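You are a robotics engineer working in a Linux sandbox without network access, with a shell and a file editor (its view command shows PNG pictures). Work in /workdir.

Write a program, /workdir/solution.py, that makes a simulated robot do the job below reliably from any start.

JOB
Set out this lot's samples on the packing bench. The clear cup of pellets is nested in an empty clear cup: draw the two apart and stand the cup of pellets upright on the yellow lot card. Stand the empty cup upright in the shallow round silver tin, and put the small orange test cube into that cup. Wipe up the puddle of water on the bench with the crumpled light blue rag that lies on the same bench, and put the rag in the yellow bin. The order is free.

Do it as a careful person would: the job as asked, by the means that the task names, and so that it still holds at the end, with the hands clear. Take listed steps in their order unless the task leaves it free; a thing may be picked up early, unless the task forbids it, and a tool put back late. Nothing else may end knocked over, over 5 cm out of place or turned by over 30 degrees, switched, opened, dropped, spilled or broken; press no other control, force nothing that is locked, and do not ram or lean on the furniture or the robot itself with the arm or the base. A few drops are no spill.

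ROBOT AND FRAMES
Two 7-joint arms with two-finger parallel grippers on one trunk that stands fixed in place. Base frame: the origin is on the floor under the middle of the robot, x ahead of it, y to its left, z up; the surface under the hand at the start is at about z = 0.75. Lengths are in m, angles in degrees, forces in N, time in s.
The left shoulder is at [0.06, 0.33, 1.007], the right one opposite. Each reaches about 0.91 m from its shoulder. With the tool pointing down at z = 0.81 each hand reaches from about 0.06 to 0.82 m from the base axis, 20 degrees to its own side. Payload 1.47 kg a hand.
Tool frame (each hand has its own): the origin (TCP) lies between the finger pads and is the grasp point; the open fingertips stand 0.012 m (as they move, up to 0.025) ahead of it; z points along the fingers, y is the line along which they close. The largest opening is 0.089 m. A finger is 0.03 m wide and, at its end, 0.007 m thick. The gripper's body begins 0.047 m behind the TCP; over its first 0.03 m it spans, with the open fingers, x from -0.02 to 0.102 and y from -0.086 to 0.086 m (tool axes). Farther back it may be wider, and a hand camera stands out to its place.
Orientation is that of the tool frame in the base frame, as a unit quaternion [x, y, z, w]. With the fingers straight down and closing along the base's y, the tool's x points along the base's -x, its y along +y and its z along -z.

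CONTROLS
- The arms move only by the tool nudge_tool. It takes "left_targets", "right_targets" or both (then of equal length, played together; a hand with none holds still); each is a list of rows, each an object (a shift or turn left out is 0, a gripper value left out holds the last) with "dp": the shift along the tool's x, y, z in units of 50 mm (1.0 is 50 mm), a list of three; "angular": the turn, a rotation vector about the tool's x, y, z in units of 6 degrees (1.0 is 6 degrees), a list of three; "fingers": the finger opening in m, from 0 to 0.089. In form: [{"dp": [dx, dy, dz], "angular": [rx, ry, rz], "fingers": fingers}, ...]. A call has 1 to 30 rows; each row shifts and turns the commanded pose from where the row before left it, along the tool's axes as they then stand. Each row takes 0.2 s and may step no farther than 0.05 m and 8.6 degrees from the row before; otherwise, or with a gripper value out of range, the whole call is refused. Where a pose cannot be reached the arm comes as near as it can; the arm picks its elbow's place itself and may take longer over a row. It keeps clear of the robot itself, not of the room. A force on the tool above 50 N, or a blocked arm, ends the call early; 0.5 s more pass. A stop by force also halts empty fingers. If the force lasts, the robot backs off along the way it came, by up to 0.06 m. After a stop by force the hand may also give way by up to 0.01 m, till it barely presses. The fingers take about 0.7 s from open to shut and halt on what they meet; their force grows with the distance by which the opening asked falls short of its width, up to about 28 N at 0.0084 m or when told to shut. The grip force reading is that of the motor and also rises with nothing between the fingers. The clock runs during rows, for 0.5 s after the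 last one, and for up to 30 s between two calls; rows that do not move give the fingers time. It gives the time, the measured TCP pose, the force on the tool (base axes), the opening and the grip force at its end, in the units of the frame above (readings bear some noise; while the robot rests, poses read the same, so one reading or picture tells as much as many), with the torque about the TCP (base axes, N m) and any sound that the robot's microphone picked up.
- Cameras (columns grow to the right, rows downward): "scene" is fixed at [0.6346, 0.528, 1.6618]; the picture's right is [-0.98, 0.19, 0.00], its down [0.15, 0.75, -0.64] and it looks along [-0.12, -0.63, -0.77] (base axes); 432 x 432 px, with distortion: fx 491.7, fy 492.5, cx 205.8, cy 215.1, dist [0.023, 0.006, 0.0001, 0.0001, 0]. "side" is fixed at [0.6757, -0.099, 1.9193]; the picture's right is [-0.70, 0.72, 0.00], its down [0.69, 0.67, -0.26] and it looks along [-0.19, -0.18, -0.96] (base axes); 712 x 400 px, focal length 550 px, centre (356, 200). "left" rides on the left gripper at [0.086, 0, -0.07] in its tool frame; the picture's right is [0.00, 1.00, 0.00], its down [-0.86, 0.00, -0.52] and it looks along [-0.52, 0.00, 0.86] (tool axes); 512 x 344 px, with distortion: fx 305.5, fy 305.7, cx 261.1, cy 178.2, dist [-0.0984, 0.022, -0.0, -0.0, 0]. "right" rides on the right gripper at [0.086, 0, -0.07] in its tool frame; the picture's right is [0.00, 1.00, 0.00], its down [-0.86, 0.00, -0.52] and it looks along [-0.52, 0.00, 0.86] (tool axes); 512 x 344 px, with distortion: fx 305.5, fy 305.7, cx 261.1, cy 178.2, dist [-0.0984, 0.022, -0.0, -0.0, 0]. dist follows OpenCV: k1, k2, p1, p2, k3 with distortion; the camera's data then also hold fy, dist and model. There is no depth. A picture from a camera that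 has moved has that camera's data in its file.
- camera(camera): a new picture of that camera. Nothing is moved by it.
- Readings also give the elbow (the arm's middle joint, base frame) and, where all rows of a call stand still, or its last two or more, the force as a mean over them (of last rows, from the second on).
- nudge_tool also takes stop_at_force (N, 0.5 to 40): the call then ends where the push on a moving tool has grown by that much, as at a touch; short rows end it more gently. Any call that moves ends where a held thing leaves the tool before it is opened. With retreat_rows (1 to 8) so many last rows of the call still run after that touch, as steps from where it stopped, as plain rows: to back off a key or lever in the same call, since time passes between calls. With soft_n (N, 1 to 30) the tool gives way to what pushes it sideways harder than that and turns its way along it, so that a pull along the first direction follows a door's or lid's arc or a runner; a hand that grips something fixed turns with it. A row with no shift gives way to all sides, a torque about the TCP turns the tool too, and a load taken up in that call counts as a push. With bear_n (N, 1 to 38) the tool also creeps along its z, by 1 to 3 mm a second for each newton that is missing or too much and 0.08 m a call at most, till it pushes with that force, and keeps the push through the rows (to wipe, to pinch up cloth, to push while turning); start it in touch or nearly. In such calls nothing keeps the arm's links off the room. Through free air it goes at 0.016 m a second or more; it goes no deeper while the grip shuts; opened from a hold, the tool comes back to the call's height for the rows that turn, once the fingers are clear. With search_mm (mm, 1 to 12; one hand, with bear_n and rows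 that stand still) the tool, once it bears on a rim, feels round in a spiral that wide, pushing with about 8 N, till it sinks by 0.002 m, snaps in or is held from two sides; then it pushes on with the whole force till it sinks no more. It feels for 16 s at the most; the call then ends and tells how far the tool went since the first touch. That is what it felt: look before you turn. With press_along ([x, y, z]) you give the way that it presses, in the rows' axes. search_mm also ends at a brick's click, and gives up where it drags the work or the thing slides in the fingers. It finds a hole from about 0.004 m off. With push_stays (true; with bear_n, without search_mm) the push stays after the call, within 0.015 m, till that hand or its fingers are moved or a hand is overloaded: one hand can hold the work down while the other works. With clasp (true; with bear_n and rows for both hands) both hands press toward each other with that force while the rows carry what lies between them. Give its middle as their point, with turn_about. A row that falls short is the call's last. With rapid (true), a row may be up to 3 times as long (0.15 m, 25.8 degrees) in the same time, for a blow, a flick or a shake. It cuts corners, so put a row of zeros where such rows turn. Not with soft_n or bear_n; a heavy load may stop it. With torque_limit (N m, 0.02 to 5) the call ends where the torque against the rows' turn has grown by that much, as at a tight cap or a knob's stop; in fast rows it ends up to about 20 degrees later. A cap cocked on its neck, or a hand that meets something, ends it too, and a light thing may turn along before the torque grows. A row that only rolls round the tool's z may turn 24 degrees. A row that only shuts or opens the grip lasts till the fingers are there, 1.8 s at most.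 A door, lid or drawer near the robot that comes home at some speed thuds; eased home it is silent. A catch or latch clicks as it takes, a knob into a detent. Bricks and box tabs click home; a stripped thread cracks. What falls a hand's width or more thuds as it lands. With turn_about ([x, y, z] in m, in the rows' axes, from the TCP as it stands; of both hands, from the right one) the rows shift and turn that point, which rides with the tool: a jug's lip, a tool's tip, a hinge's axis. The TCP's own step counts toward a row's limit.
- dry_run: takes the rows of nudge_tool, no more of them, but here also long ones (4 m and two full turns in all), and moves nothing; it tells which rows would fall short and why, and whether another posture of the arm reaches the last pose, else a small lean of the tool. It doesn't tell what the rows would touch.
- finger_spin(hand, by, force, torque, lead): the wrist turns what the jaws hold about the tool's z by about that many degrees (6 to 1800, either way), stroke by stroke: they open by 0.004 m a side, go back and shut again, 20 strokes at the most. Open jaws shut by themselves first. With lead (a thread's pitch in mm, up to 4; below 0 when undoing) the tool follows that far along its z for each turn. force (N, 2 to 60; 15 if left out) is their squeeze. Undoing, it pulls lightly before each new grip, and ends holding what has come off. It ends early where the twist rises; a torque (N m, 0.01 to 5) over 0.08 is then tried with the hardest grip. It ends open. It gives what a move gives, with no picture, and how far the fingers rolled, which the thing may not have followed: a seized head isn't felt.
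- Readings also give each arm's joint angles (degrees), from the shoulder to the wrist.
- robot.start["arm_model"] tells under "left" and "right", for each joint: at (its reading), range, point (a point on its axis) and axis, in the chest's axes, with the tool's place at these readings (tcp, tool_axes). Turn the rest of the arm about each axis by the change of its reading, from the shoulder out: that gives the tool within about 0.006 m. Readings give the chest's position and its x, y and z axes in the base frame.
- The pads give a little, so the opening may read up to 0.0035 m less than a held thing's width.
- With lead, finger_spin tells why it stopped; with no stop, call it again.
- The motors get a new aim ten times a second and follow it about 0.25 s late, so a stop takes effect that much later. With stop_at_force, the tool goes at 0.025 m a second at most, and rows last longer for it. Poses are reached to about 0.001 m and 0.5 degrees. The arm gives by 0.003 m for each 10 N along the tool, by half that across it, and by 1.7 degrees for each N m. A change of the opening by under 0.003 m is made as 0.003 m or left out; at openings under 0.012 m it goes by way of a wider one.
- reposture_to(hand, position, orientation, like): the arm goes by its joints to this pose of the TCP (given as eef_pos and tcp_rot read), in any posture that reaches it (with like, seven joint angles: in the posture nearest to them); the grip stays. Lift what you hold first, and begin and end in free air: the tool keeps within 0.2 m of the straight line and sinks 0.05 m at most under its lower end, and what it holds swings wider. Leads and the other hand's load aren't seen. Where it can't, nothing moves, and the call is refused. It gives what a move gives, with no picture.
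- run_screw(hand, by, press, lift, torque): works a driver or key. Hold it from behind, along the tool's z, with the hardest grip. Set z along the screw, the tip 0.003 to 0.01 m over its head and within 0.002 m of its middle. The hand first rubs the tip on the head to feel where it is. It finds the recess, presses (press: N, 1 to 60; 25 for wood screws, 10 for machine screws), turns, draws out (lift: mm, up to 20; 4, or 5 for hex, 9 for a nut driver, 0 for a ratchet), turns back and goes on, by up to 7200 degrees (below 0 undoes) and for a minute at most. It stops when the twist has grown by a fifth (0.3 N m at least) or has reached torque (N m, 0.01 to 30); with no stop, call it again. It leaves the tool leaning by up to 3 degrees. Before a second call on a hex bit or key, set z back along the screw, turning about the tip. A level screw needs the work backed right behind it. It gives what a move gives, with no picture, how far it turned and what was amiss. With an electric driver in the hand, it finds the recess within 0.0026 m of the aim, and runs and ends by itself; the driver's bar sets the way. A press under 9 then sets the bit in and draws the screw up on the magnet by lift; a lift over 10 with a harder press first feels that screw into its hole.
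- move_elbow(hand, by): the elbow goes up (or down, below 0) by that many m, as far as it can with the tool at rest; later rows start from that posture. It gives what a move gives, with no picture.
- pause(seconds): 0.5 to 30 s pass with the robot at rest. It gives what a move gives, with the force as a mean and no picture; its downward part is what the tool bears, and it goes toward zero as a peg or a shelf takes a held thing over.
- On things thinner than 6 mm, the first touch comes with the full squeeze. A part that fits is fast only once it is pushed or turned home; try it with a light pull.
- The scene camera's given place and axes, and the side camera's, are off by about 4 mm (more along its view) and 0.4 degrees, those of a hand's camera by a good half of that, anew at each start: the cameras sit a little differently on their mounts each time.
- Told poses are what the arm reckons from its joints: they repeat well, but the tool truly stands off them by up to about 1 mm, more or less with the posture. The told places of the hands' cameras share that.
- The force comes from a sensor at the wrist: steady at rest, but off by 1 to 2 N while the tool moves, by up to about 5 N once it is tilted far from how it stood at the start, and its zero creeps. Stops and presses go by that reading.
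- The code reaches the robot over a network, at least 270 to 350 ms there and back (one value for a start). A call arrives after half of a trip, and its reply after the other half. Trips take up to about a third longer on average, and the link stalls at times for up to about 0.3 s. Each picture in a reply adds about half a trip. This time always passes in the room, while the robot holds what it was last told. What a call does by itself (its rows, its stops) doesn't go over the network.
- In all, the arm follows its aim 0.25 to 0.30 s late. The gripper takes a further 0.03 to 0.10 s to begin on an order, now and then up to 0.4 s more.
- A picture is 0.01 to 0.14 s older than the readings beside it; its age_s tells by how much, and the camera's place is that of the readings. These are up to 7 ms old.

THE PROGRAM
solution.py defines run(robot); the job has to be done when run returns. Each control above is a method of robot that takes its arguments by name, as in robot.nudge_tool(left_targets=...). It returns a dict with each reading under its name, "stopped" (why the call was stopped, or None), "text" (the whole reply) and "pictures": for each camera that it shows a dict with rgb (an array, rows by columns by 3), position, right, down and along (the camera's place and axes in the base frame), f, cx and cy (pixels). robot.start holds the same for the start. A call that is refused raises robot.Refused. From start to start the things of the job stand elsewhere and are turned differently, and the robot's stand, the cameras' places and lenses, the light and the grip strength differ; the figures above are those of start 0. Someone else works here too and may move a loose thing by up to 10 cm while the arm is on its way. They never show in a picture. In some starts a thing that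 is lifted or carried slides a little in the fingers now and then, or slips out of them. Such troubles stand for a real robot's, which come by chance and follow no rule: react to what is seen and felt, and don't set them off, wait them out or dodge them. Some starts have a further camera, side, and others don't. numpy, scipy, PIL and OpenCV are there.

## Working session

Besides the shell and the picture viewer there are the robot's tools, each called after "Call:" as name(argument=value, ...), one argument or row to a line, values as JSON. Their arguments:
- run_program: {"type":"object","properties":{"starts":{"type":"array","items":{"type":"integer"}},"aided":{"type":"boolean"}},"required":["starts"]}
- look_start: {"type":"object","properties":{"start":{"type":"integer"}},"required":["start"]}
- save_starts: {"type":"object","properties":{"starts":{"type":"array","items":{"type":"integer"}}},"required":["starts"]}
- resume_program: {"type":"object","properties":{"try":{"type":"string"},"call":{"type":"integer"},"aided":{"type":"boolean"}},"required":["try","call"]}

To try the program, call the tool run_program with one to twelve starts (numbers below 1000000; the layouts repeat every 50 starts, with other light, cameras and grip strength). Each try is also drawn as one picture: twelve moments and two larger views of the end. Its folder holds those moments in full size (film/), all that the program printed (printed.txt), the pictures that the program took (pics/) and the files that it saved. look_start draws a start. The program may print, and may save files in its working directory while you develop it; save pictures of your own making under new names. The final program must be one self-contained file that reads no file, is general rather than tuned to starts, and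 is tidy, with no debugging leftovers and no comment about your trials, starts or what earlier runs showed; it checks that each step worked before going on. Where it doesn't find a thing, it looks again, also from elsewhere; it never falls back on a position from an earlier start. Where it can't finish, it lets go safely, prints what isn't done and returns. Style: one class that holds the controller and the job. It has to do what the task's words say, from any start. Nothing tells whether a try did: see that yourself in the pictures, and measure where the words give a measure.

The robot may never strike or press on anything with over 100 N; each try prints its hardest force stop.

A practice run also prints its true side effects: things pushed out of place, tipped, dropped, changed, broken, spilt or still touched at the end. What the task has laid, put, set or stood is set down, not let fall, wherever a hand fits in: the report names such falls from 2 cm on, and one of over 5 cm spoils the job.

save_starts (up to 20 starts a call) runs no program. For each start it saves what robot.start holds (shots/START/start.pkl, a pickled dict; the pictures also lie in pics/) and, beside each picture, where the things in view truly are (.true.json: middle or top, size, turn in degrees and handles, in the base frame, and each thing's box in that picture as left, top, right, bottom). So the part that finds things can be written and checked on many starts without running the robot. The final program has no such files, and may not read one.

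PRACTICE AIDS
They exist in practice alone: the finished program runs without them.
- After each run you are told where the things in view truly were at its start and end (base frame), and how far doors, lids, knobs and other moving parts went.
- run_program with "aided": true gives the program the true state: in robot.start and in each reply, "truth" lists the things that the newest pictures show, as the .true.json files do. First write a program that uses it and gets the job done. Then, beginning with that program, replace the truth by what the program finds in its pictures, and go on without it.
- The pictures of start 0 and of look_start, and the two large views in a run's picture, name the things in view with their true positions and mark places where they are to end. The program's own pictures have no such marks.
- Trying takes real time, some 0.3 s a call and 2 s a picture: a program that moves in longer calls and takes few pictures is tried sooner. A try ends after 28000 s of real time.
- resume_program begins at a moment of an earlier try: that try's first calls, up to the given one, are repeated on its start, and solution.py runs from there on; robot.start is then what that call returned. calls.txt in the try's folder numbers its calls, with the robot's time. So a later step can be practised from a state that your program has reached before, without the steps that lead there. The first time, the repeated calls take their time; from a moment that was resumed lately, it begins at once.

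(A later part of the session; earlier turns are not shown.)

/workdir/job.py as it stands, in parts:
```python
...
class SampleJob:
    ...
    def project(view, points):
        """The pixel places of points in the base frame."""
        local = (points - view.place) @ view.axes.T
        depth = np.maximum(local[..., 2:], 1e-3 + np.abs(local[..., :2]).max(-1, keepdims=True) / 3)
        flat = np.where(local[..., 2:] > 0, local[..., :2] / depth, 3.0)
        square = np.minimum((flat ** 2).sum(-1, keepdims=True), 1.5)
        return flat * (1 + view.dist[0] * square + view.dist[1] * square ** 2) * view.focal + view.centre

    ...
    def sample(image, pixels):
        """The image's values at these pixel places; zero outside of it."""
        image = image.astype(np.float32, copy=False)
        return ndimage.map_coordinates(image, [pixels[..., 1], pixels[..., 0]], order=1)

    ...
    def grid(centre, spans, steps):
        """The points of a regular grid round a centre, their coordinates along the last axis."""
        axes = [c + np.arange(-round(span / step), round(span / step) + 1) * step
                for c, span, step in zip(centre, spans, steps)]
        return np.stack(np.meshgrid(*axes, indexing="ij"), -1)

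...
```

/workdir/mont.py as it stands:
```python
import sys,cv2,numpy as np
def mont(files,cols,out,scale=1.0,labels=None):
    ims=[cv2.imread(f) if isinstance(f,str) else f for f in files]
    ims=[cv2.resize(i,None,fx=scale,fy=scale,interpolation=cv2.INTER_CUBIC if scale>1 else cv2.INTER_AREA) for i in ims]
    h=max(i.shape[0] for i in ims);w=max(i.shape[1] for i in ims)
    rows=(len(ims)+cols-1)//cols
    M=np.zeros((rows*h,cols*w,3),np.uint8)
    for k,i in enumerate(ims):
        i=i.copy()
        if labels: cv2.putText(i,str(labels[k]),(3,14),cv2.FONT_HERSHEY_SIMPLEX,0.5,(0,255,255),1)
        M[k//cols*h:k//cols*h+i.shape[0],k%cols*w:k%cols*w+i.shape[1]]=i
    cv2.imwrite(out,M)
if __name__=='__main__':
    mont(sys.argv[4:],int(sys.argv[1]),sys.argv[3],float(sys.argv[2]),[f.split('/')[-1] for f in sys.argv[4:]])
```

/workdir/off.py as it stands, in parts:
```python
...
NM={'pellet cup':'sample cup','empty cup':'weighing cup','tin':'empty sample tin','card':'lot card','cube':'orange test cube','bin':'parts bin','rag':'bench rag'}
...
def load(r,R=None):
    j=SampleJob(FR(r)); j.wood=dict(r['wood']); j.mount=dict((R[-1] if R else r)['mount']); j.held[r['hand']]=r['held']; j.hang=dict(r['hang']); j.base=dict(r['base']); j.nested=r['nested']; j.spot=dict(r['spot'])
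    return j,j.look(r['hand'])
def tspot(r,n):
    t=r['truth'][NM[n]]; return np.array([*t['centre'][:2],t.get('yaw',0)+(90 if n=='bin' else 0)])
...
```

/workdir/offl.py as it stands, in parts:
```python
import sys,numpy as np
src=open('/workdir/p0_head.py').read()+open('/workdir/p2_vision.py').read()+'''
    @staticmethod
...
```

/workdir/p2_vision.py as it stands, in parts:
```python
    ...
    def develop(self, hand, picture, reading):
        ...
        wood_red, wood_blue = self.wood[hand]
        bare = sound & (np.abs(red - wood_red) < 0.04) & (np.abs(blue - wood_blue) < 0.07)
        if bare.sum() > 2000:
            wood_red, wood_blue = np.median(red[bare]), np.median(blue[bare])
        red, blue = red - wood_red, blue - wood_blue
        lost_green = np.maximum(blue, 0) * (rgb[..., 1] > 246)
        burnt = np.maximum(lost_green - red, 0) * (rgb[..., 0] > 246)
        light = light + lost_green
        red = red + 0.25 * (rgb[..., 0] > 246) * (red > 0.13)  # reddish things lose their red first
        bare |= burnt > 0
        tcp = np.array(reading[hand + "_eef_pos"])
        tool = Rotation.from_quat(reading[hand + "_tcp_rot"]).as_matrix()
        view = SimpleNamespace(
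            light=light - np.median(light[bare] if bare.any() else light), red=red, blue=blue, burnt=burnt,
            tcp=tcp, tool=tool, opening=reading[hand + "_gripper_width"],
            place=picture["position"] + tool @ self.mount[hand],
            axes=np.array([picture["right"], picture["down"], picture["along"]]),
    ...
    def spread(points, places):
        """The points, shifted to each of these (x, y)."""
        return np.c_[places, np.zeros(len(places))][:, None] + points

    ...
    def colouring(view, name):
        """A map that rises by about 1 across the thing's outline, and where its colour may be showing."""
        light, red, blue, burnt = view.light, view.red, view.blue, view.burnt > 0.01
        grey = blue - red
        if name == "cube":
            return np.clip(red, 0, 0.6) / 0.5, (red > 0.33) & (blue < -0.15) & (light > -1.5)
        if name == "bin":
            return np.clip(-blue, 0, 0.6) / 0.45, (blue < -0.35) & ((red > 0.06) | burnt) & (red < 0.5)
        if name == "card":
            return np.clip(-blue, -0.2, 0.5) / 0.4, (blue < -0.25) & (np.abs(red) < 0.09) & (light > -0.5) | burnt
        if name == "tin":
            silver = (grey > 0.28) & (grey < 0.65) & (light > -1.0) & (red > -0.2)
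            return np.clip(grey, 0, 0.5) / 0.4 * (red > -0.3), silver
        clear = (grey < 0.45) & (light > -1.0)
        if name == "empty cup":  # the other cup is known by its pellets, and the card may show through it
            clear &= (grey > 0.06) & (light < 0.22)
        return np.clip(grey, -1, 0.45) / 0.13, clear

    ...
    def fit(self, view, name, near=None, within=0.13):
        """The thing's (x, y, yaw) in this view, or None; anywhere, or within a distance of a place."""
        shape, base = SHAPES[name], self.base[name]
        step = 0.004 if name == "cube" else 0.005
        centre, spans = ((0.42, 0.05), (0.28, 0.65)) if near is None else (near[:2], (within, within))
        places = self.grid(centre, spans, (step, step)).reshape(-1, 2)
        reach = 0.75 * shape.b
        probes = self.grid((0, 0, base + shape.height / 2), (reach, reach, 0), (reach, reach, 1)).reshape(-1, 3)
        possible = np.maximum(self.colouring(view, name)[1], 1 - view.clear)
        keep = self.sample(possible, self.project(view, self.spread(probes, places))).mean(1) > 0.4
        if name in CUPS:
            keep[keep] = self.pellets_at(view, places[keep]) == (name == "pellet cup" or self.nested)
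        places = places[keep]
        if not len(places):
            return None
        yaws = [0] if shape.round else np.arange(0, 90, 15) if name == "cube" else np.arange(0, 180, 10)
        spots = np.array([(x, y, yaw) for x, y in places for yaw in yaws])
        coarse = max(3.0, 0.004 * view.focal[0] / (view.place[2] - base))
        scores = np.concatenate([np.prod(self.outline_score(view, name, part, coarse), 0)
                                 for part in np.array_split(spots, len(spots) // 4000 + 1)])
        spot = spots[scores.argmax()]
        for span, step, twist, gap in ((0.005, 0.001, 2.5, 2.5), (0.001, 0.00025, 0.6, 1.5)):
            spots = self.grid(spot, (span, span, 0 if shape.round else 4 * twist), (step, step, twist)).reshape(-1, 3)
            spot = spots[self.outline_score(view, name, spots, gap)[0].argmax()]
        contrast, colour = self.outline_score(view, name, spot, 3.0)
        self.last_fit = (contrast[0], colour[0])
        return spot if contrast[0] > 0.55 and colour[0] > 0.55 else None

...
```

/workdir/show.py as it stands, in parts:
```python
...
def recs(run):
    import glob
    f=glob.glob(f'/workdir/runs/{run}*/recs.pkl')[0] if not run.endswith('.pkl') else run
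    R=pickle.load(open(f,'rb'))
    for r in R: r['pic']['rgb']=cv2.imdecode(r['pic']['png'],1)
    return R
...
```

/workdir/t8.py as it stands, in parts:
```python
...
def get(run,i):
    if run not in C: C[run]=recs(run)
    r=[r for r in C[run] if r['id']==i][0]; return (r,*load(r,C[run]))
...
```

```bash
cd /workdir && cat dev.py && cat off.py && cat t8.py && cat sm.py && cat lg.sh && cat pick.py && cat show.py
```

```text
# ======================= development wrapper =======================
import pickle, time, traceback
NM={'pellet cup':'sample cup','empty cup':'weighing cup','tin':'empty sample tin','card':'lot card','cube':'orange test cube','bin':'parts bin','rag':'bench rag'}
class Tap:
    def __init__(s,robot): s.r=robot; s.start=robot.start; s.Refused=robot.Refused; s.T={}; s.n=0; s.pics=[]; s.log=open('log.txt','w'); s.t=0; s.track(robot.start); s.short=[]
    def track(s,r):
        s.t=r.get('time_s',s.t)
        for t in r.get('truth',[]) or []:
            if t['name'] in NM.values(): s.T[t['name']]=t
    def say(s,*a): print('[%d %.0fs]'%(s.n,s.t),*a,file=s.log,flush=True)
    def __getattr__(s,name):
        f=getattr(s.r,name)
        def g(**kw):
            r=f(**kw); s.n+=1; s.track(r)
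            if name=='nudge_tool':
                h='left' if 'left_targets' in kw else 'right'
                s.say('  ',h,len(kw[h+'_targets']),{k:v for k,v in kw.items() if 'targets' not in k} or '',r[h+'_eef_pos'],'F',r[h+'_force'],'w',r[h+'_gripper_width'],'g',r[h+'_grasp_force'],'q7',r[h+'_joint angles'][6],'ez %.2f'%r[h+'_elbow'][2],r['stopped'] or '',{k:v for k,v in r.items() if 'sound' in k or 'hear' in k} or '')
            if name=='camera': s.pic=r
            if name=='dry_run' and 'short' in r['text']: s.say('   dry',r['text'][:150])
            return r
        return g
class Dev(SampleJob):
    def __init__(s,robot): s.tap=Tap(robot); s.recs=[]; super().__init__(s.tap)
    def look(s,hand):
        v=super().look(hand); p=dict(s.tap.pic['pictures'][hand]); v.id=s.tap.n
        p['png']=cv2.imencode('.png',p.pop('rgb'))[1]
        s.recs.append(dict(id=v.id,hand=hand,pic=p,reading={k:x for k,x in s.reading.items() if k not in('pictures','truth','text')},truth=dict(s.tap.T),held=s.held[hand],hang=dict(s.hang),base=dict(s.base),nested=s.nested,spot=dict(s.spot),mount=dict(s.mount),wood=dict(s.wood),caller=traceback.extract_stack()[-2].name,fits=[]))
        s.tap.say('look',hand,s.recs[-1]['caller']); return v
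    def see(s,view,name,*a,**k):
        s.last_fit=(0,0); t0=time.process_time(); ok=super().see(view,name,*a,**k); t=s.tap.T.get(NM[name]); e=''
        if ok and t: e='err %s'%np.round((s.spot[name][:2]-t['centre'][:2])*1000,1)+(' yaw %.0f'%((s.spot[name][2]-t['yaw']+45)%90-45) if name in('cube','card','bin') else '')
        s.tap.say('see',name,'in',view.id,np.round(s.spot[name],4) if ok else 'NO',e,np.round(s.last_fit,2),'cpu %.1f'%(time.process_time()-t0))
        for r in s.recs:
            if r['id']==view.id: r['fits'].append((name,a,k,s.spot[name] if ok else None))
        return ok
    def wet_patches(s,view,*a):
        r=super().wet_patches(view,*a); s.tap.say('wet',[(len(p),np.round(p.mean(0),3).tolist()) for p in r[:6]]); return r
    def choose_turn(s,*a):
        r=super().choose_turn(*a); s.tap.say('turn',a[2],np.round(r)); return r
    def cube_is_in_cup(s):
        r=super().cube_is_in_cup(); s.tap.say('cube in cup',r); return r
    def rag_is_in_bin(s):
        r=super().rag_is_in_bin(); s.tap.say('rag in bin',r); return r
    def note(s,text): s.tap.say('SETBACK',text); print('[%d %.0fs] SETBACK'%(s.tap.n,s.tap.t),text[:150])
def run(robot):
    d=Dev(robot)
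    try: d.run()
    finally: pickle.dump(d.recs,open('recs.pkl','wb'))
import sys,glob,pickle,cv2,numpy as np,time
from show import recs
from mont import mont
src=''.join(open(f'/workdir/{p}.py').read() for p in('p0_head','p1_arm','p2_vision','p3_job'))
exec(src)
NM={'pellet cup':'sample cup','empty cup':'weighing cup','tin':'empty sample tin','card':'lot card','cube':'orange test cube','bin':'parts bin','rag':'bench rag'}
class FR:
    def __init__(s,r): s.start=dict(r['reading']); s.r=r
    def camera(s,camera): return {'pictures':{camera:s.r['pic']}}
def load(r,R=None):
    j=SampleJob(FR(r)); j.wood=dict(r['wood']); j.mount=dict((R[-1] if R else r)['mount']); j.held[r['hand']]=r['held']; j.hang=dict(r['hang']); j.base=dict(r['base']); j.nested=r['nested']; j.spot=dict(r['spot'])
    return j,j.look(r['hand'])
def tspot(r,n):
    t=r['truth'][NM[n]]; return np.array([*t['centre'][:2],t.get('yaw',0)+(90 if n=='bin' else 0)])
def bgr(r): return np.ascontiguousarray(r['pic']['rgb'][:,:,::-1]).copy()
def draw(im,j,v,n,spot,col=(0,0,255),sc=1):
    f,t,_=j.rings(n,spot,j.base[n])
    for p in j.project(v,np.vstack([f[0],t[0]])): cv2.circle(im,tuple(np.round((p+0.5)*sc-0.5).astype(int)),1 if sc>1 else 0,col,-1)
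from off import *
C={}
def get(run,i):
    if run not in C: C[run]=recs(run)
    r=[r for r in C[run] if r['id']==i][0]; return (r,*load(r,C[run]))
def f(run,i,n):
    r,j,v=get(run,i); j.last_fit=(0,0); t=time.process_time()
    ok=j.see_again(v,n); print(run,i,n,ok and np.round((j.spot[n]-tspot(r,n))*(1000,1000,1),1),np.round(j.last_fit,2),np.ravel(j.outline_score(j.uncovered(v,n),n,j.spot[n],3)).round(2),round(time.process_time()-t,1))
def g(run,i,a,b):
    r,j,v=get(run,i); print(run,i,j.see_together(v,a,b),[np.round((j.spot[n]-tspot(r,n))[:2]*1000,1) for n in(a,b)],np.round(j.last_fit,2))
if __name__=='__main__':
  for i in(155,157,159): g('014_start4',i,'tin','empty cup')
  g('014_start44',89,'tin','empty cup');g('014_start4',153,'pellet cup','card')
  f('014_start11',69,'cube');f('014_start35',75,'cube');f('014_start35',215,'bin');f('014_start4',162,'empty cup');f('014_start4',165,'empty cup')
# summary of dev runs: sm.py 015
import sys,glob,re,numpy as np,collections
E=collections.defaultdict(list)
for d in sorted(glob.glob(f'/workdir/runs/{sys.argv[1]}_*')):
    L=open(d+'/log.txt').read().splitlines(); out=[]
    for l in L:
        m=re.match(r'\[(\d+) (\d+)s\] see (.*) in (\d+) (NO|\[.*?\]) (err \[(.*?)\])?.*\[(.*?)\] cpu',l)
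        if m:
            sc=[float(x) for x in m[8].split()]
            if m[5]=='NO':
                if int(m[1])>11: out.append(f'NO {m[3]}@{m[4]}{sc}')
            elif m[7]:
                e=np.hypot(*[float(x) for x in m[7].split()]); E[m[3]].append((e,*sc))
                if e>(20 if m[3]=='rag' else 5): out.append(f'ERR {m[3]}@{m[4]} {e:.0f}{sc}')
        if 'SETBACK' in l or 'dry' in l or 'sound' in l or 'hear' in l: out.append(l[:110])
        if 'stopped' in l and 'as much as' not in l and 'changed' not in l: out.append(l[-120:])
    print(d.split('/')[-1],L[-1].split(']')[0]+']',' | '.join(out)[:900])
for n,e in E.items():
    e=np.array(e); print(n,len(e),'err',np.percentile(e[:,0],[50,95,100]).round(1),'contrast',np.percentile(e[:,1],[0,5,50]),'col',np.percentile(e[:,2],[0,5,50]))
#!/bin/bash
# lg.sh run from to [all]
f=$(ls -d runs/$1*|head -1)/log.txt
awk -v a=$2 -v b=$3 '{n=substr($1,2)+0; if(n>=a&&n<=b)print}' $f | { if [ "$4" = all ]; then cat; else grep -v -E "^\[[0-9]+ [0-9]+s\] (   |look)"; fi; } | cut -c1-${W:-190}
# pick.py cols run:id[:thing] ...   crops none; draws truth rings of thing
import sys
from off import *
ims=[];labs=[];C={}
for a in sys.argv[2:]:
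    run,i,*ns=a.split(':'); R=C.setdefault(run,None) or recs(run); C[run]=R
    r=[r for r in R if r['id']==int(i)][0]; im=bgr(r)
    for n in ns:
        j,v=load(r,R); draw(im,j,v,n,tspot(r,n))
    ims.append(im); labs.append(a)
mont(ims,int(sys.argv[1]),'v/show.png',1,labs)
import sys,pickle,cv2,numpy as np
from mont import mont
def recs(run):
    import glob
    f=glob.glob(f'/workdir/runs/{run}*/recs.pkl')[0] if not run.endswith('.pkl') else run
    R=pickle.load(open(f,'rb'))
    for r in R: r['pic']['rgb']=cv2.imdecode(r['pic']['png'],1)
    return R
if __name__=='__main__':
    R=recs(sys.argv[1]); ids=[int(a) for a in sys.argv[4:]]
    S=[r for i in ids for r in R if r['id']==i] if ids else R
    mont([np.ascontiguousarray(r['pic']['rgb'][:,:,::-1]) for r in S],int(sys.argv[2]),'v/show.png',float(sys.argv[3]),[f"{r['id']} {r['caller']}" for r in S])
```

```bash
cd /workdir && ./lg.sh 015_start11 55 110 && python3 pick.py 3 015_start11:70:cube 015_start11:80:cube 015_start11:88:cube 015_start11:96:cube 015_start11:98:cube 015_start11:66:cube 2>&1 | tail -3
```

```text
[55 102s] see tin in 55 [0.3435 0.2153 0.    ] err [-1.5 -1.7] [0.9 1. ] cpu 0.1
[57 105s] see tin in 57 [0.3437 0.2158 0.    ] err [-1.3 -1.2] [0.88 1.  ] cpu 0.1
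[63 116s] see tin in 63 [0.3432 0.2155 0.    ] err [-1.8 -1.5] [0.74 0.99] cpu 0.1
[63 116s] see empty cup in 63 [0.3425 0.2135 0.    ] err [-1.5 -1.5] [0.97 1.  ] cpu 0.0
[65 118s] see cube in 65 [ 0.4188  0.2215 32.5   ] err [-0.3 -1.5] yaw 0 [0.89 0.97] cpu 0.1
[66 118s] turn cube [200.   0.]
[70 130s] see cube in 70 NO  [0.5  0.25] cpu 0.2
[74 142s] see cube in 74 [ 0.4188  0.2215 31.9   ] err [-0.3 -1.5] yaw -0 [0.89 0.99] cpu 0.1
[75 142s] turn cube [20.  0.]
[78 146s] see cube in 78 [ 0.4185  0.2213 30.6   ] err [-0.5 -1.7] yaw -1 [0.65 0.66] cpu 0.2
[80 149s] see cube in 80 NO  [-0.  0.] cpu 0.3
[83 153s] see cube in 83 [ 0.4188  0.2213 33.1   ] err [-0.3 -1.7] yaw 1 [0.89 0.97] cpu 0.1
[84 153s] turn cube [189.   0.]
[88 165s] see cube in 88 NO  [0. 0.] cpu 0.2
[92 177s] see cube in 92 [ 0.4188  0.2215 32.5   ] err [-0.3 -1.5] yaw 0 [0.89 0.96] cpu 0.1
[93 177s] turn cube [20.  0.]
[96 181s] see cube in 96 [ 0.4182  0.2213 29.9   ] err [-0.8 -1.7] yaw -2 [0.65 0.66] cpu 0.2
[98 184s] see cube in 98 NO  [-0.  0.] cpu 0.3
[98 184s] SETBACK the cube cannot be made out from close by
[102 190s] see cube in 102 [ 0.4188  0.2213 33.1   ] err [-0.3 -1.7] yaw 1 [0.89 0.96] cpu 0.1
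[103 190s] turn cube [189.   0.]
[107 202s] see cube in 107 NO  [0. 0.] cpu 0.2
    r=[r for r in R if r['id']==int(i)][0]; im=bgr(r)
      ~~~~~~~~~~~~~~~~~~~~~~~~~~~~~~~~~^^^
IndexError: list index out of range
```

```bash
cd /workdir && python3 pick.py 3 015_start11:70:cube 015_start11:80:cube 015_start11:88:cube 015_start11:96:cube 015_start11:98:cube 015_start11:65:cube 2>&1 | tail -3
```

```text
(no output)
```

View /workdir/v/show.png

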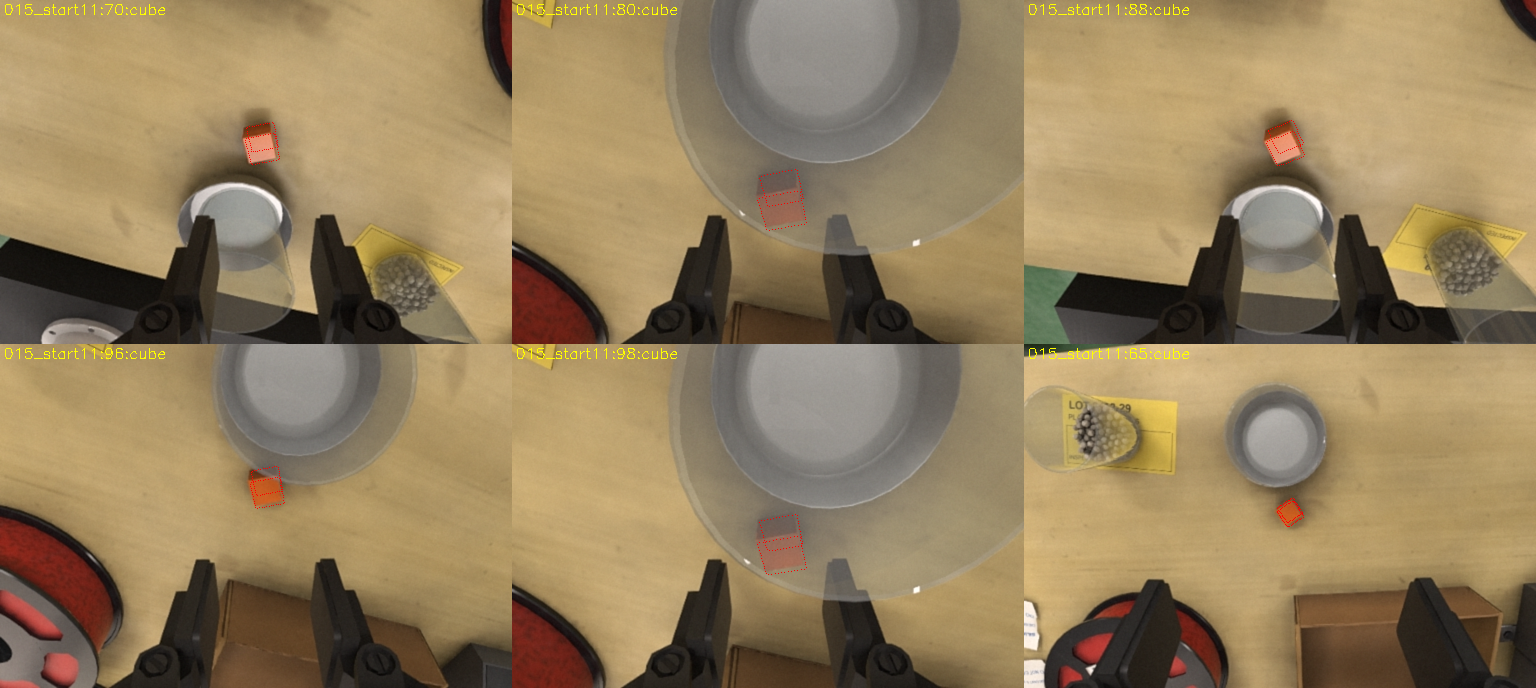

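```bash
cd /workdir && cat > t9.py <<'E'
from off import *
import os
rows=[]
for d in sorted(glob.glob('runs/01[345]_*')):
    run=os.path.basename(d)
    R=recs(d+'/recs.pkl')
    for r in R:
        if r['hand']!='left' or r['held'] or NM['cube'] not in r['truth']: continue
        t=r['truth'][NM['cube']]
        if t['centre'][2]>0.7625 and False: continue
        j,v=load(r,R)
        if 'tin' in r['spot'] and np.hypot(*(np.array(t['centre'][:2])-r['spot']['tin'][:2]))<0.04: continue
        p=j.project(v,j.grid((*t['centre'][:2],0.77),(0.005,0.005,0),(0.0025,0.0025,1)).reshape(-1,3))
        if j.sample(v.clear,p).min()<0.99: continue
        rows.append((run,r['id'],*[round(float(np.median(j.sample(m,p))),2) for m in (v.red,v.blue,v.light)],round(v.tcp[2],2)))
a=np.array([x[2:] for x in rows]); print(len(a))
for k in range(3): print(np.percentile(a[:,k],[0,1,5,25,50,75,95,99,100]).round(2))
for x in sorted(rows,key=lambda x:-x[3])[:25]: print(x)
print()
for x in sorted(rows,key=lambda x:x[2])[:15]: print(x)
E
python3 t9.py
```

```text
434
[0.12 0.17 0.21 0.52 0.57 0.59 0.63 0.66 0.8 ]
[-2.21 -1.1  -0.8  -0.64 -0.48 -0.27  0.17  0.18  0.21]
[-1.09 -0.85 -0.64 -0.51 -0.45 -0.4  -0.2  -0.04 -0.04]
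('015_start11', 210, 0.18, 0.21, -0.27, np.float64(0.82))
('015_start11', 172, 0.18, 0.2, -0.26, np.float64(0.82))
('015_start11', 413, 0.18, 0.2, -0.27, np.float64(0.82))
('014_start11', 63, 0.17, 0.18, -0.31, np.float64(0.91))
('014_start11', 269, 0.19, 0.18, -0.3, np.float64(0.91))
('015_start11', 63, 0.18, 0.18, -0.31, np.float64(0.91))
('015_start11', 80, 0.21, 0.18, -0.37, np.float64(0.82))
('015_start11', 191, 0.2, 0.18, -0.38, np.float64(0.81))
('015_start11', 229, 0.21, 0.18, -0.37, np.float64(0.82))
('015_start11', 247, 0.21, 0.18, -0.36, np.float64(0.82))
('015_start11', 322, 0.18, 0.18, -0.31, np.float64(0.91))
('015_start11', 376, 0.21, 0.18, -0.36, np.float64(0.82))
('015_start11', 394, 0.21, 0.18, -0.36, np.float64(0.82))
('015_start11', 431, 0.21, 0.18, -0.37, np.float64(0.82))
('015_start11', 450, 0.2, 0.18, -0.37, np.float64(0.81))
('015_start11', 468, 0.21, 0.18, -0.38, np.float64(0.81))
('015_start11', 487, 0.21, 0.18, -0.37, np.float64(0.82))
('015_start11', 505, 0.21, 0.18, -0.37, np.float64(0.82))
('015_start11', 98, 0.22, 0.17, -0.36, np.float64(0.82))
('015_start11', 117, 0.21, 0.17, -0.36, np.float64(0.82))
('015_start11', 135, 0.21, 0.17, -0.36, np.float64(0.82))
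('015_start11', 154, 0.22, 0.17, -0.37, np.float64(0.82))
('015_start11', 339, 0.22, 0.17, -0.37, np.float64(0.82))
('015_start11', 357, 0.21, 0.17, -0.37, np.float64(0.82))
('015_start11', 403, 0.25, 0.14, -0.04, np.float64(0.89))

('014_start44', 35, 0.12, -0.25, -0.29, np.float64(0.91))
('014_start44', 42, 0.12, -0.19, -0.37, np.float64(0.85))
('014_start44', 76, 0.12, -0.24, -0.43, np.float64(0.89))
('013_start44', 198, 0.15, 0.13, -0.34, np.float64(0.78))
('014_start11', 63, 0.17, 0.18, -0.31, np.float64(0.91))
('015_start11', 63, 0.18, 0.18, -0.31, np.float64(0.91))
('015_start11', 172, 0.18, 0.2, -0.26, np.float64(0.82))
('015_start11', 210, 0.18, 0.21, -0.27, np.float64(0.82))
('015_start11', 322, 0.18, 0.18, -0.31, np.float64(0.91))
('015_start11', 413, 0.18, 0.2, -0.27, np.float64(0.82))
('014_start11', 269, 0.19, 0.18, -0.3, np.float64(0.91))
('015_start11', 191, 0.2, 0.18, -0.38, np.float64(0.81))
('015_start11', 450, 0.2, 0.18, -0.37, np.float64(0.81))
('015_start11', 80, 0.21, 0.18, -0.37, np.float64(0.82))
('015_start11', 117, 0.21, 0.17, -0.36, np.float64(0.82))
```

```bash
cd /workdir && cat > t10.py <<'E'
from t8 import *
def val(run,i,pts):
    r,j,v=get(run,i)
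    for n,(x,y) in pts.items(): print(run,i,n,[round(float(m[y-2:y+3,x-2:x+3].mean()),2) for m in (v.red,v.blue,v.light)],r['pic']['rgb'][y,x])
val('015_start11',70,{'top':(261,150),'side':(259,129),'spool':(505,40)})
val('015_start11',88,{'top':(261,150),'side':(257,129)})
val('015_start11',96,{'top':(266,150),'spool':(60,220),'spool2':(60,315),'box':(300,270),'box2':(260,325)})
val('015_start11',65,{'top':(266,168),'spool':(150,280),'spool2':(45,325),'box':(300,260),'box2':(330,325)})
val('014_start44',42,{})
r,j,v=get('014_start44',42); p=j.project(v,np.array([*tspot(r,'cube')[:2],0.77])).round().astype(int); val('014_start44',42,{'top':p})
E
python3 t10.py; python3 pick.py 3 014_start44:35 014_start44:42 014_start44:76 014_start35:75 015_start11:403 013_start44:198
```

```text
015_start11 70 top [0.25, 0.14, -0.04] [229 150 122]
015_start11 70 side [0.55, -0.57, -0.99] [120  58  22]
015_start11 70 spool [0.98, 0.1, -1.61] [102  30  22]
015_start11 88 top [0.27, 0.12, -0.07] [235 153 121]
015_start11 88 side [0.55, -0.54, -0.95] [128  62  25]
015_start11 96 top [0.58, -0.58, -0.45] [202  95  33]
015_start11 96 spool [0.97, 0.09, -1.37] [119  36  27]
015_start11 96 spool2 [0.56, 0.3, -0.44] [202  96  89]
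015_start11 96 box [0.19, -0.12, -0.92] [82 55 33]
015_start11 96 box2 [0.17, -0.04, -0.65] [111  80  52]
015_start11 65 top [0.59, -0.61, -0.52] [198  92  31]
015_start11 65 spool [-0.0, 0.14, -1.36] [44 38 30]
015_start11 65 spool2 [0.76, 0.29, -1.02] [158  56  51]
015_start11 65 box [0.18, -0.09, -0.61] [118  84  52]
015_start11 65 box2 [0.19, -0.07, -0.92] [85 59 37]
014_start44 42 top [0.12, -0.19, -0.37] [255 201 116]
```

View /workdir/v/show.png

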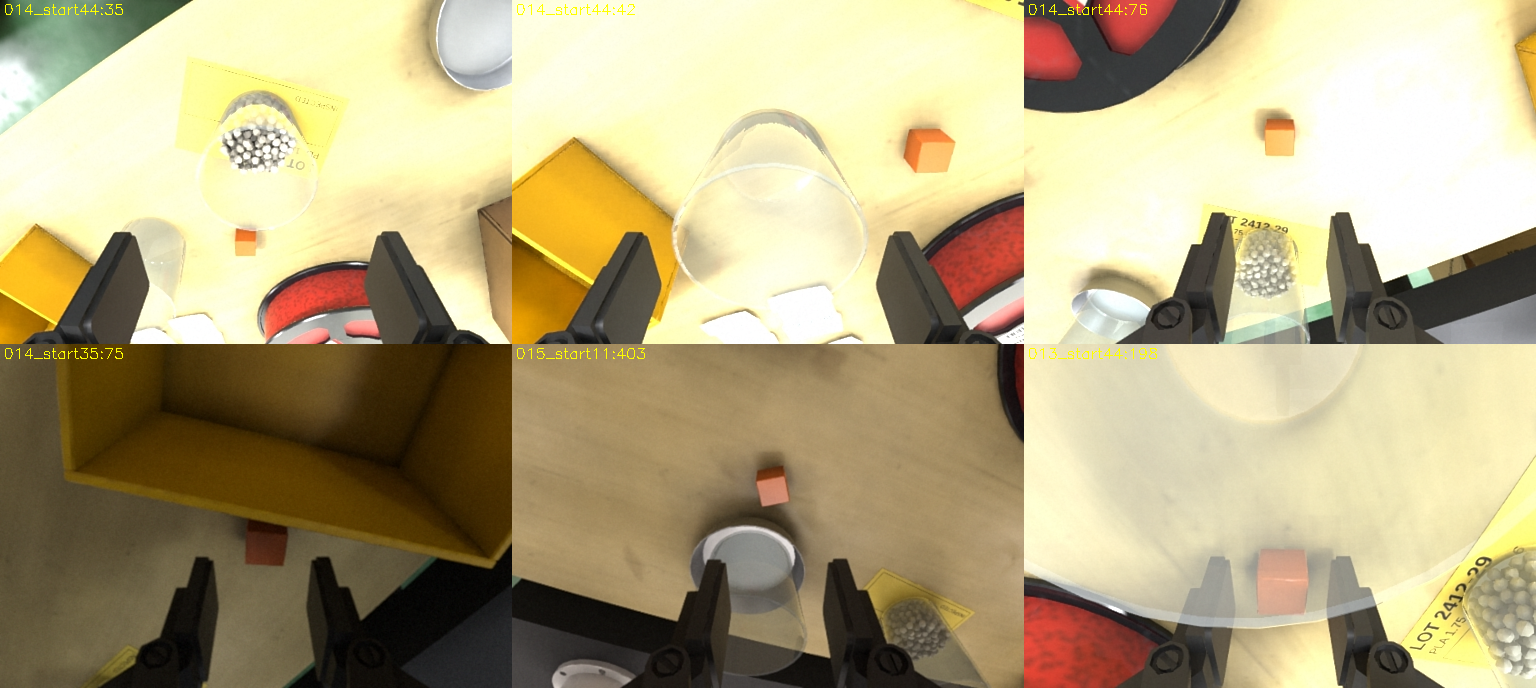

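```bash
cd /workdir && cat > t11.py <<'E'
from off import *
import os
from multiprocessing import Pool
def work(d):
    run=os.path.basename(d); R=recs(d+'/recs.pkl'); out=[]
    if run.endswith('start11'): R=[r for r in R if r['id']<140 or r['id']==403]
    for r in R:
        if r['hand']!='left' or r['held']=='cube' or NM['cube'] not in r['truth']: continue
        t=r['truth'][NM['cube']]; j,v=load(r,R)
        incup='tin' in r['spot'] and np.hypot(*(np.array(t['centre'][:2])-r['spot']['tin'][:2]))<0.04
        p=j.project(v,j.grid((*t['centre'][:2],0.77),(0.005,0.005,0),(0.0025,0.0025,1)).reshape(-1,3))
        vis=j.sample(v.clear,p).min()>0.99
        j.last_fit=(0,0); s=j.fit(v,'cube'); e=None if s is None else np.hypot(*(s[:2]-t['centre'][:2]))*1000
        ey=None if s is None else (s[2]-t['yaw']+45)%90-45
        out.append((run,r['id'],bool(vis),bool(incup),e,ey,np.round(j.last_fit,2),r['caller']))
    return out
if __name__=='__main__':
    O=sum(Pool(8).map(work,sorted(glob.glob('runs/01[345]_*'))),[])
    f=[o for o in O if o[4] is not None and o[4]<10 and not o[3]]
    print('found',len(f),np.percentile([o[4] for o in f],[50,95,100]).round(1),np.percentile([abs(o[5]) for o in f],[50,95,100]).round(1),np.percentile([o[6] for o in f],[0,5,50],axis=0).T)
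    print('false',[(o[0],o[1],round(o[4]),o[6]) for o in O if o[4] is not None and o[4]>=10])
    m=[o for o in O if o[4] is None and o[2] and not o[3]]
    print('missed',len(m),[(o[0][2:],o[1],*o[6].tolist()) for o in m])
    print('best non-cube',sorted([(round(min(o[6]),2),o[0],o[1]) for o in O if o[4] is None and not o[2]])[-8:])
E
nproc; time python3 t11.py
python3 - <<'E'
import re
s=open('/workdir/p2_vision.py').read()
s=s.replace('''            return np.clip(red, 0, 0.6) / 0.5, (red > 0.33) & (blue < -0.15) & (light > -1.5)''','''            return np.clip(red, 0, 0.45) / 0.3, (red > 0.18) & (blue < 0.8 - 1.6 * red) & (light > -1.5)''')
s=s.replace("(red > 0.13)  # reddish","(red > 0.08)  # reddish")
open('/workdir/p2_vision.py','w').write(s)
E
python3 t11.py
```

```text
2
found 284 [1.2 3.4 4.8] [ 0.7  5.1 30.8] [[0.62  0.84  0.89 ]
 [0.56  0.743 0.97 ]]
false [('013_start44', 24, 256, array([0.61, 1.  ])), ('013_start44', 27, 257, array([0.61, 1.  ])), ('013_start44', 39, 236, array([0.57, 0.97])), ('013_start44', 86, 212, array([0.59, 0.95])), ('014_start44', 24, 257, array([0.59, 0.96])), ('014_start44', 206, 465, array([0.71, 0.75])), ('014_start44', 210, 12, array([0.79, 0.78])), ('014_start44', 227, 451, array([0.58, 0.99])), ('014_start44', 237, 12, array([0.91, 0.85])), ('014_start44', 262, 12, array([0.86, 0.74])), ('014_start44', 271, 460, array([0.72, 0.99])), ('014_start44', 285, 12, array([0.82, 0.8 ]))]
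missed 65 [('3_start1', 72, 0.72, 0.38), ('3_start2', 74, 0.71, 0.33), ('3_start3', 72, 0.76, 0.37), ('3_start44', 13, 0.88, 0.49), ('3_start44', 37, 0.46, 0.77), ('3_start44', 41, 0.43, 0.89), ('3_start44', 56, 0.54, 0.92), ('3_start44', 71, 0.54, 0.77), ('3_start44', 101, 0.54, 0.91), ('3_start44', 105, 0.54, 0.82), ('3_start44', 107, 0.51, 0.89), ('3_start44', 138, 0.89, 0.49), ('3_start44', 157, 0.88, 0.48), ('3_start44', 176, 0.5, 0.81), ('3_start44', 198, 0.0, 0.0), ('4_start10', 71, 0.76, 0.34), ('4_start11', 63, 0.01, 0.0), ('4_start11', 69, 0.52, 0.53), ('4_start11', 76, 0.51, 0.5), ('4_start11', 83, 0.52, 0.51), ('4_start11', 90, 0.52, 0.51), ('4_start11', 98, 0.52, 0.52), ('4_start11', 105, 0.53, 0.53), ('4_start11', 112, 0.53, 0.53), ('4_start11', 119, 0.53, 0.53), ('4_start11', 127, 0.52, 0.52), ('4_start11', 134, 0.51, 0.51), ('4_start35', 75, 0.62, 0.45), ('4_start35', 86, 0.62, 0.46), ('4_start35', 98, 0.62, 0.53), ('4_start35', 109, 0.64, 0.45), ('4_start35', 122, 0.63, 0.49), ('4_start35', 134, 0.66, 0.44), ('4_start35', 146, 0.63, 0.47), ('4_start35', 161, 0.1, 0.86), ('4_start4', 71, 0.77, 0.44), ('4_start44', 13, 0.88, 0.5), ('4_start44', 35, 0.29, 0.75), ('4_start44', 37, 0.5, 0.82), ('4_start44', 42, 0.29, 0.47), ('4_start44', 45, 0.88, 0.49), ('4_start6', 13, 0.22, 0.85), ('4_start6', 37, 0.35, 0.52), ('4_start7', 72, 0.7, 0.35), ('4_start8', 70, 0.72, 0.37), ('4_start9', 73, 0.81, 0.53), ('5_start11', 63, 0.01, 0.0), ('5_start11', 70, 0.0, 0.0), ('5_start11', 80, 0.0, 0.0), ('5_start11', 88, 0.0, 0.0), ('5_start11', 98, 0.0, 0.0), ('5_start11', 107, 0.0, 0.0), ('5_start11', 117, 0.0, 0.0), ('5_start11', 125, 0.0, 0.0), ('5_start11', 135, -0.0, 0.0), ('5_start11', 403, 0.5, 0.26), ('5_start12', 75, 0.76, 0.39), ('5_start14', 62, 0.85, 0.5), ('5_start15',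 73, 0.75, 0.29), ('5_start15', 86, 0.68, 0.45), ('5_start16', 3, 0.85, 0.54), ('5_start16', 72, 0.75, 0.38), ('5_start17', 71, 0.68, 0.37), ('5_start35', 76, 0.63, 0.4), ('5_start35', 78, 0.09, 0.69)]
best non-cube [(np.float64(0.45), '014_start44', 62), (np.float64(0.45), '014_start9', 150), (np.float64(0.46), '014_start44', 266), (np.float64(0.47), '014_start44', 289), (np.float64(0.47), '015_start16', 27), (np.float64(0.5), '014_start44', 235), (np.float64(0.51), '014_start44', 241), (np.float64(0.55), '014_start44', 214)]
Still running in the background as job /tmp/bash_jobs.1000/8812b09db3f5 (pid 4443).
real	7m6.774s
user	12m53.953s
sys	1m2.802s
```

```bash
cd /workdir; ls /tmp/bash_jobs.1000/8812b09db3f5; cat /tmp/bash_jobs.1000/8812b09db3f5/rc 2>/dev/null; tail -n +5 /tmp/bash_jobs.1000/8812b09db3f5/stdout | cut -c1-3000; grep -n '"cube":' p2_vision.py; grep -n "reddish" p2_vision.py
```

```text
pid
rc
stderr
stdout
waiter
0
missed 65 [('3_start1', 72, 0.72, 0.38), ('3_start2', 74, 0.71, 0.33), ('3_start3', 72, 0.76, 0.37), ('3_start44', 13, 0.88, 0.49), ('3_start44', 37, 0.46, 0.77), ('3_start44', 41, 0.43, 0.89), ('3_start44', 56, 0.54, 0.92), ('3_start44', 71, 0.54, 0.77), ('3_start44', 101, 0.54, 0.91), ('3_start44', 105, 0.54, 0.82), ('3_start44', 107, 0.51, 0.89), ('3_start44', 138, 0.89, 0.49), ('3_start44', 157, 0.88, 0.48), ('3_start44', 176, 0.5, 0.81), ('3_start44', 198, 0.0, 0.0), ('4_start10', 71, 0.76, 0.34), ('4_start11', 63, 0.01, 0.0), ('4_start11', 69, 0.52, 0.53), ('4_start11', 76, 0.51, 0.5), ('4_start11', 83, 0.52, 0.51), ('4_start11', 90, 0.52, 0.51), ('4_start11', 98, 0.52, 0.52), ('4_start11', 105, 0.53, 0.53), ('4_start11', 112, 0.53, 0.53), ('4_start11', 119, 0.53, 0.53), ('4_start11', 127, 0.52, 0.52), ('4_start11', 134, 0.51, 0.51),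 ('4_start35', 75, 0.62, 0.45), ('4_start35', 86, 0.62, 0.46), ('4_start35', 98, 0.62, 0.53), ('4_start35', 109, 0.64, 0.45), ('4_start35', 122, 0.63, 0.49), ('4_start35', 134, 0.66, 0.44), ('4_start35', 146, 0.63, 0.47), ('4_start35', 161, 0.1, 0.86), ('4_start4', 71, 0.77, 0.44), ('4_start44', 13, 0.88, 0.5), ('4_start44', 35, 0.29, 0.75), ('4_start44', 37, 0.5, 0.82), ('4_start44', 42, 0.29, 0.47), ('4_start44', 45, 0.88, 0.49), ('4_start6', 13, 0.22, 0.85), ('4_start6', 37, 0.35, 0.52), ('4_start7', 72, 0.7, 0.35), ('4_start8', 70, 0.72, 0.37), ('4_start9', 73, 0.81, 0.53), ('5_start11', 63, 0.01, 0.0), ('5_start11', 70, 0.0, 0.0), ('5_start11', 80, 0.0, 0.0), ('5_start11', 88, 0.0, 0.0), ('5_start11', 98, 0.0, 0.0), ('5_start11', 107, 0.0, 0.0), ('5_start11', 117, 0.0, 0.0), ('5_start11', 125, 0.0, 0.0), ('5_start11', 135, -0.0, 0.0), ('5_start11', 403, 0.5, 0.26), ('5_start12', 75, 0.76, 0.39), ('5_start14', 62, 0.85, 0.5), ('5_start15', 73, 0.75, 0.29), ('5_start15', 86, 0.68, 0.45), ('5_start16', 3, 0.85, 0.54), ('5_start16', 72, 0.75, 0.38), ('5_start17', 71, 0.68, 0.37), ('5_start35', 76, 0.63, 0.4), ('5_start35', 78, 0.09, 0.69)]
best non-cube [(np.float64(0.45), '014_start44', 62), (np.float64(0.45), '014_start9', 150), (np.float64(0.46), '014_start44', 266), (np.float64(0.47), '014_start44', 289), (np.float64(0.47), '015_start16', 27), (np.float64(0.5), '014_start44', 235), (np.float64(0.51), '014_start44', 241), (np.float64(0.55), '014_start44', 214)]
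found 346 [1.3 3.5 6.3] [ 0.7  7.1 32.1] [[0.58   0.655  0.96  ]
 [0.55   0.7375 1.    ]]
false [('013_start2', 45, 466, array([0.73, 0.97])), ('013_start44', 24, 257, array([0.69, 0.99])), ('013_start44', 27, 256, array([0.84, 1.  ])), ('014_start44', 24, 257, array([0.68, 0.98])), ('014_start44', 169, 581, array([0.6 , 0.99])), ('014_start44', 198, 497, array([0.78, 0.98])), ('014_start44', 206, 465, array([0.87, 1.  ])), ('014_start44', 214, 448, array([0.64, 0.87])), ('014_start44', 227, 496, array([0.77, 0.92])), ('014_start44', 235, 470, array([0.62, 0.79])), ('014_start44', 237, 12, array([0.94, 0.82])), ('014_start44', 241, 447, array([0.65, 0.93])), ('014_start44', 254, 496, array([0.76, 0.97])), ('014_start44', 264, 477, array([0.56, 0.96])), ('014_start44', 269, 476, array([0.6, 0.9])), ('014_start44', 271, 460, array([0.89, 0.98])), ('014_start44', 277, 497, array([0.72, 0.97])), ('014_start44', 287, 476, array([0.62, 0.93])), ('014_start8', 20, 159, array([0.57, 0.77])), ('014_start8', 42, 160, array([0.61, 0.78])), ('014_start9', 20, 372, array([0.71, 0.98])), ('014_start9', 150, 684, array([0.63, 1.  ])), ('015_start14', 18, 429, array([0.66, 0.8 ])), ('015_start14', 147, 19, array([0.66, 0.6 ])), ('015_start15', 45, 289, array([0.6, 0.8])), ('015_start16', 18, 433, array([0.59, 0.88])), ('015_start16', 27, 558, array([0.65, 0.92])), ('015_start16', 29, 426, array([0.6 , 0.55]))]
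missed 9 [('3_start44', 198, 0.13, 0.1), ('4_start11', 63, 0.34, 0.09), ('4_start35', 161, 0.12, 0.82), ('5_start11', 63, 0.32, 0.59), ('5_start11', 80, 0.48, 0.41), ('5_start11', 98, 0.49, 0.48), ('5_start11', 117, 0.48, 0.43), ('5_start11', 135, 0.5, 0.46), ('5_start35', 78, 0.22, 0.83)]
best non-cube [(np.float64(0.53), '014_start11', 47), (np.float64(0.53), '014_start35', 56), (np.float64(0.53), '014_start44', 27), (np.float64(0.54), '014_start4', 40), (np.float64(0.54), '014_start44', 289), (np.float64(0.54), '015_start13', 148), (np.float64(0.55), '014_start9', 41), (np.float64(0.55), '015_start13', 35)]
122:        if name == "cube":
34:        red = red + 0.25 * (rgb[..., 0] > 246) * (red > 0.08)  # reddish things lose their red first
```

```bash
cd /workdir && python3 - <<'E'
s=open('/workdir/p2_vision.py').read()
s=s.replace('''            return np.clip(red, 0, 0.45) / 0.3, (red > 0.18) & (blue < 0.8 - 1.6 * red) & (light > -1.5)''','''            tinged = (red > 0.18) & (blue < 0.8 - 1.6 * red) & (blue > -0.3 - 1.3 * red) & (light > -1.5)
            vivid = (red > 0.33) & (blue < -0.15)  # glare or a cup's wall washes the orange out
            return np.clip(red, 0, 0.45) / 0.33, tinged * (0.5 + 0.5 * vivid)''')
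s=s.replace("possible, self.project(view, self.spread(probes, places))).mean(1) > 0.4","possible, self.project(view, self.spread(probes, places))).mean(1) > 0.35")
open('/workdir/p2_vision.py','w').write(s)
s=open('/workdir/t11.py').read()
s=s.replace("r['held']=='cube'","r['held']").replace("Pool(8)","Pool(2)").replace("'runs/01[345]_*'","'runs/01[45]_*'").replace("r['id']<140 or","r['id']<100 or")
s=s.replace("        j.last_fit=(0,0); s=j.fit","        if incup and r['id']%3: continue\n        j.last_fit=(0,0); s=j.fit")
open('/workdir/t11.py','w').write(s)
E
time OMP_NUM_THREADS=1 python3 t11.py
```

```text
found 201 [1.1 2.9 4.8] [ 0.6  3.1 28.6] [[0.58 0.7  0.95]
 [0.55 0.61 0.98]]
false [('014_start44', 237, 12, array([0.93, 0.76]))]
missed 11 [('4_start11', 63, 0.32, 0.05), ('4_start11', 76, 0.58, 0.54), ('4_start11', 83, 0.58, 0.54), ('4_start11', 90, 0.58, 0.53), ('4_start11', 98, 0.58, 0.55), ('4_start35', 161, -0.01, 0.0), ('5_start11', 63, 0.29, 0.29), ('5_start11', 80, 0.28, 0.12), ('5_start11', 98, 0.43, 0.19), ('5_start15', 86, 0.42, 0.34), ('5_start35', 78, 0.0, 0.0)]
best non-cube [(np.float64(0.21), '014_start8', 35), (np.float64(0.22), '014_start35', 65), (np.float64(0.22), '014_start5', 63), (np.float64(0.23), '014_start10', 60), (np.float64(0.24), '015_start35', 66), (np.float64(0.25), '014_start6', 3), (np.float64(0.3), '014_start35', 6), (np.float64(0.3), '015_start35', 6)]
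real	2m33.905s
user	4m38.356s
sys	0m22.803s
```

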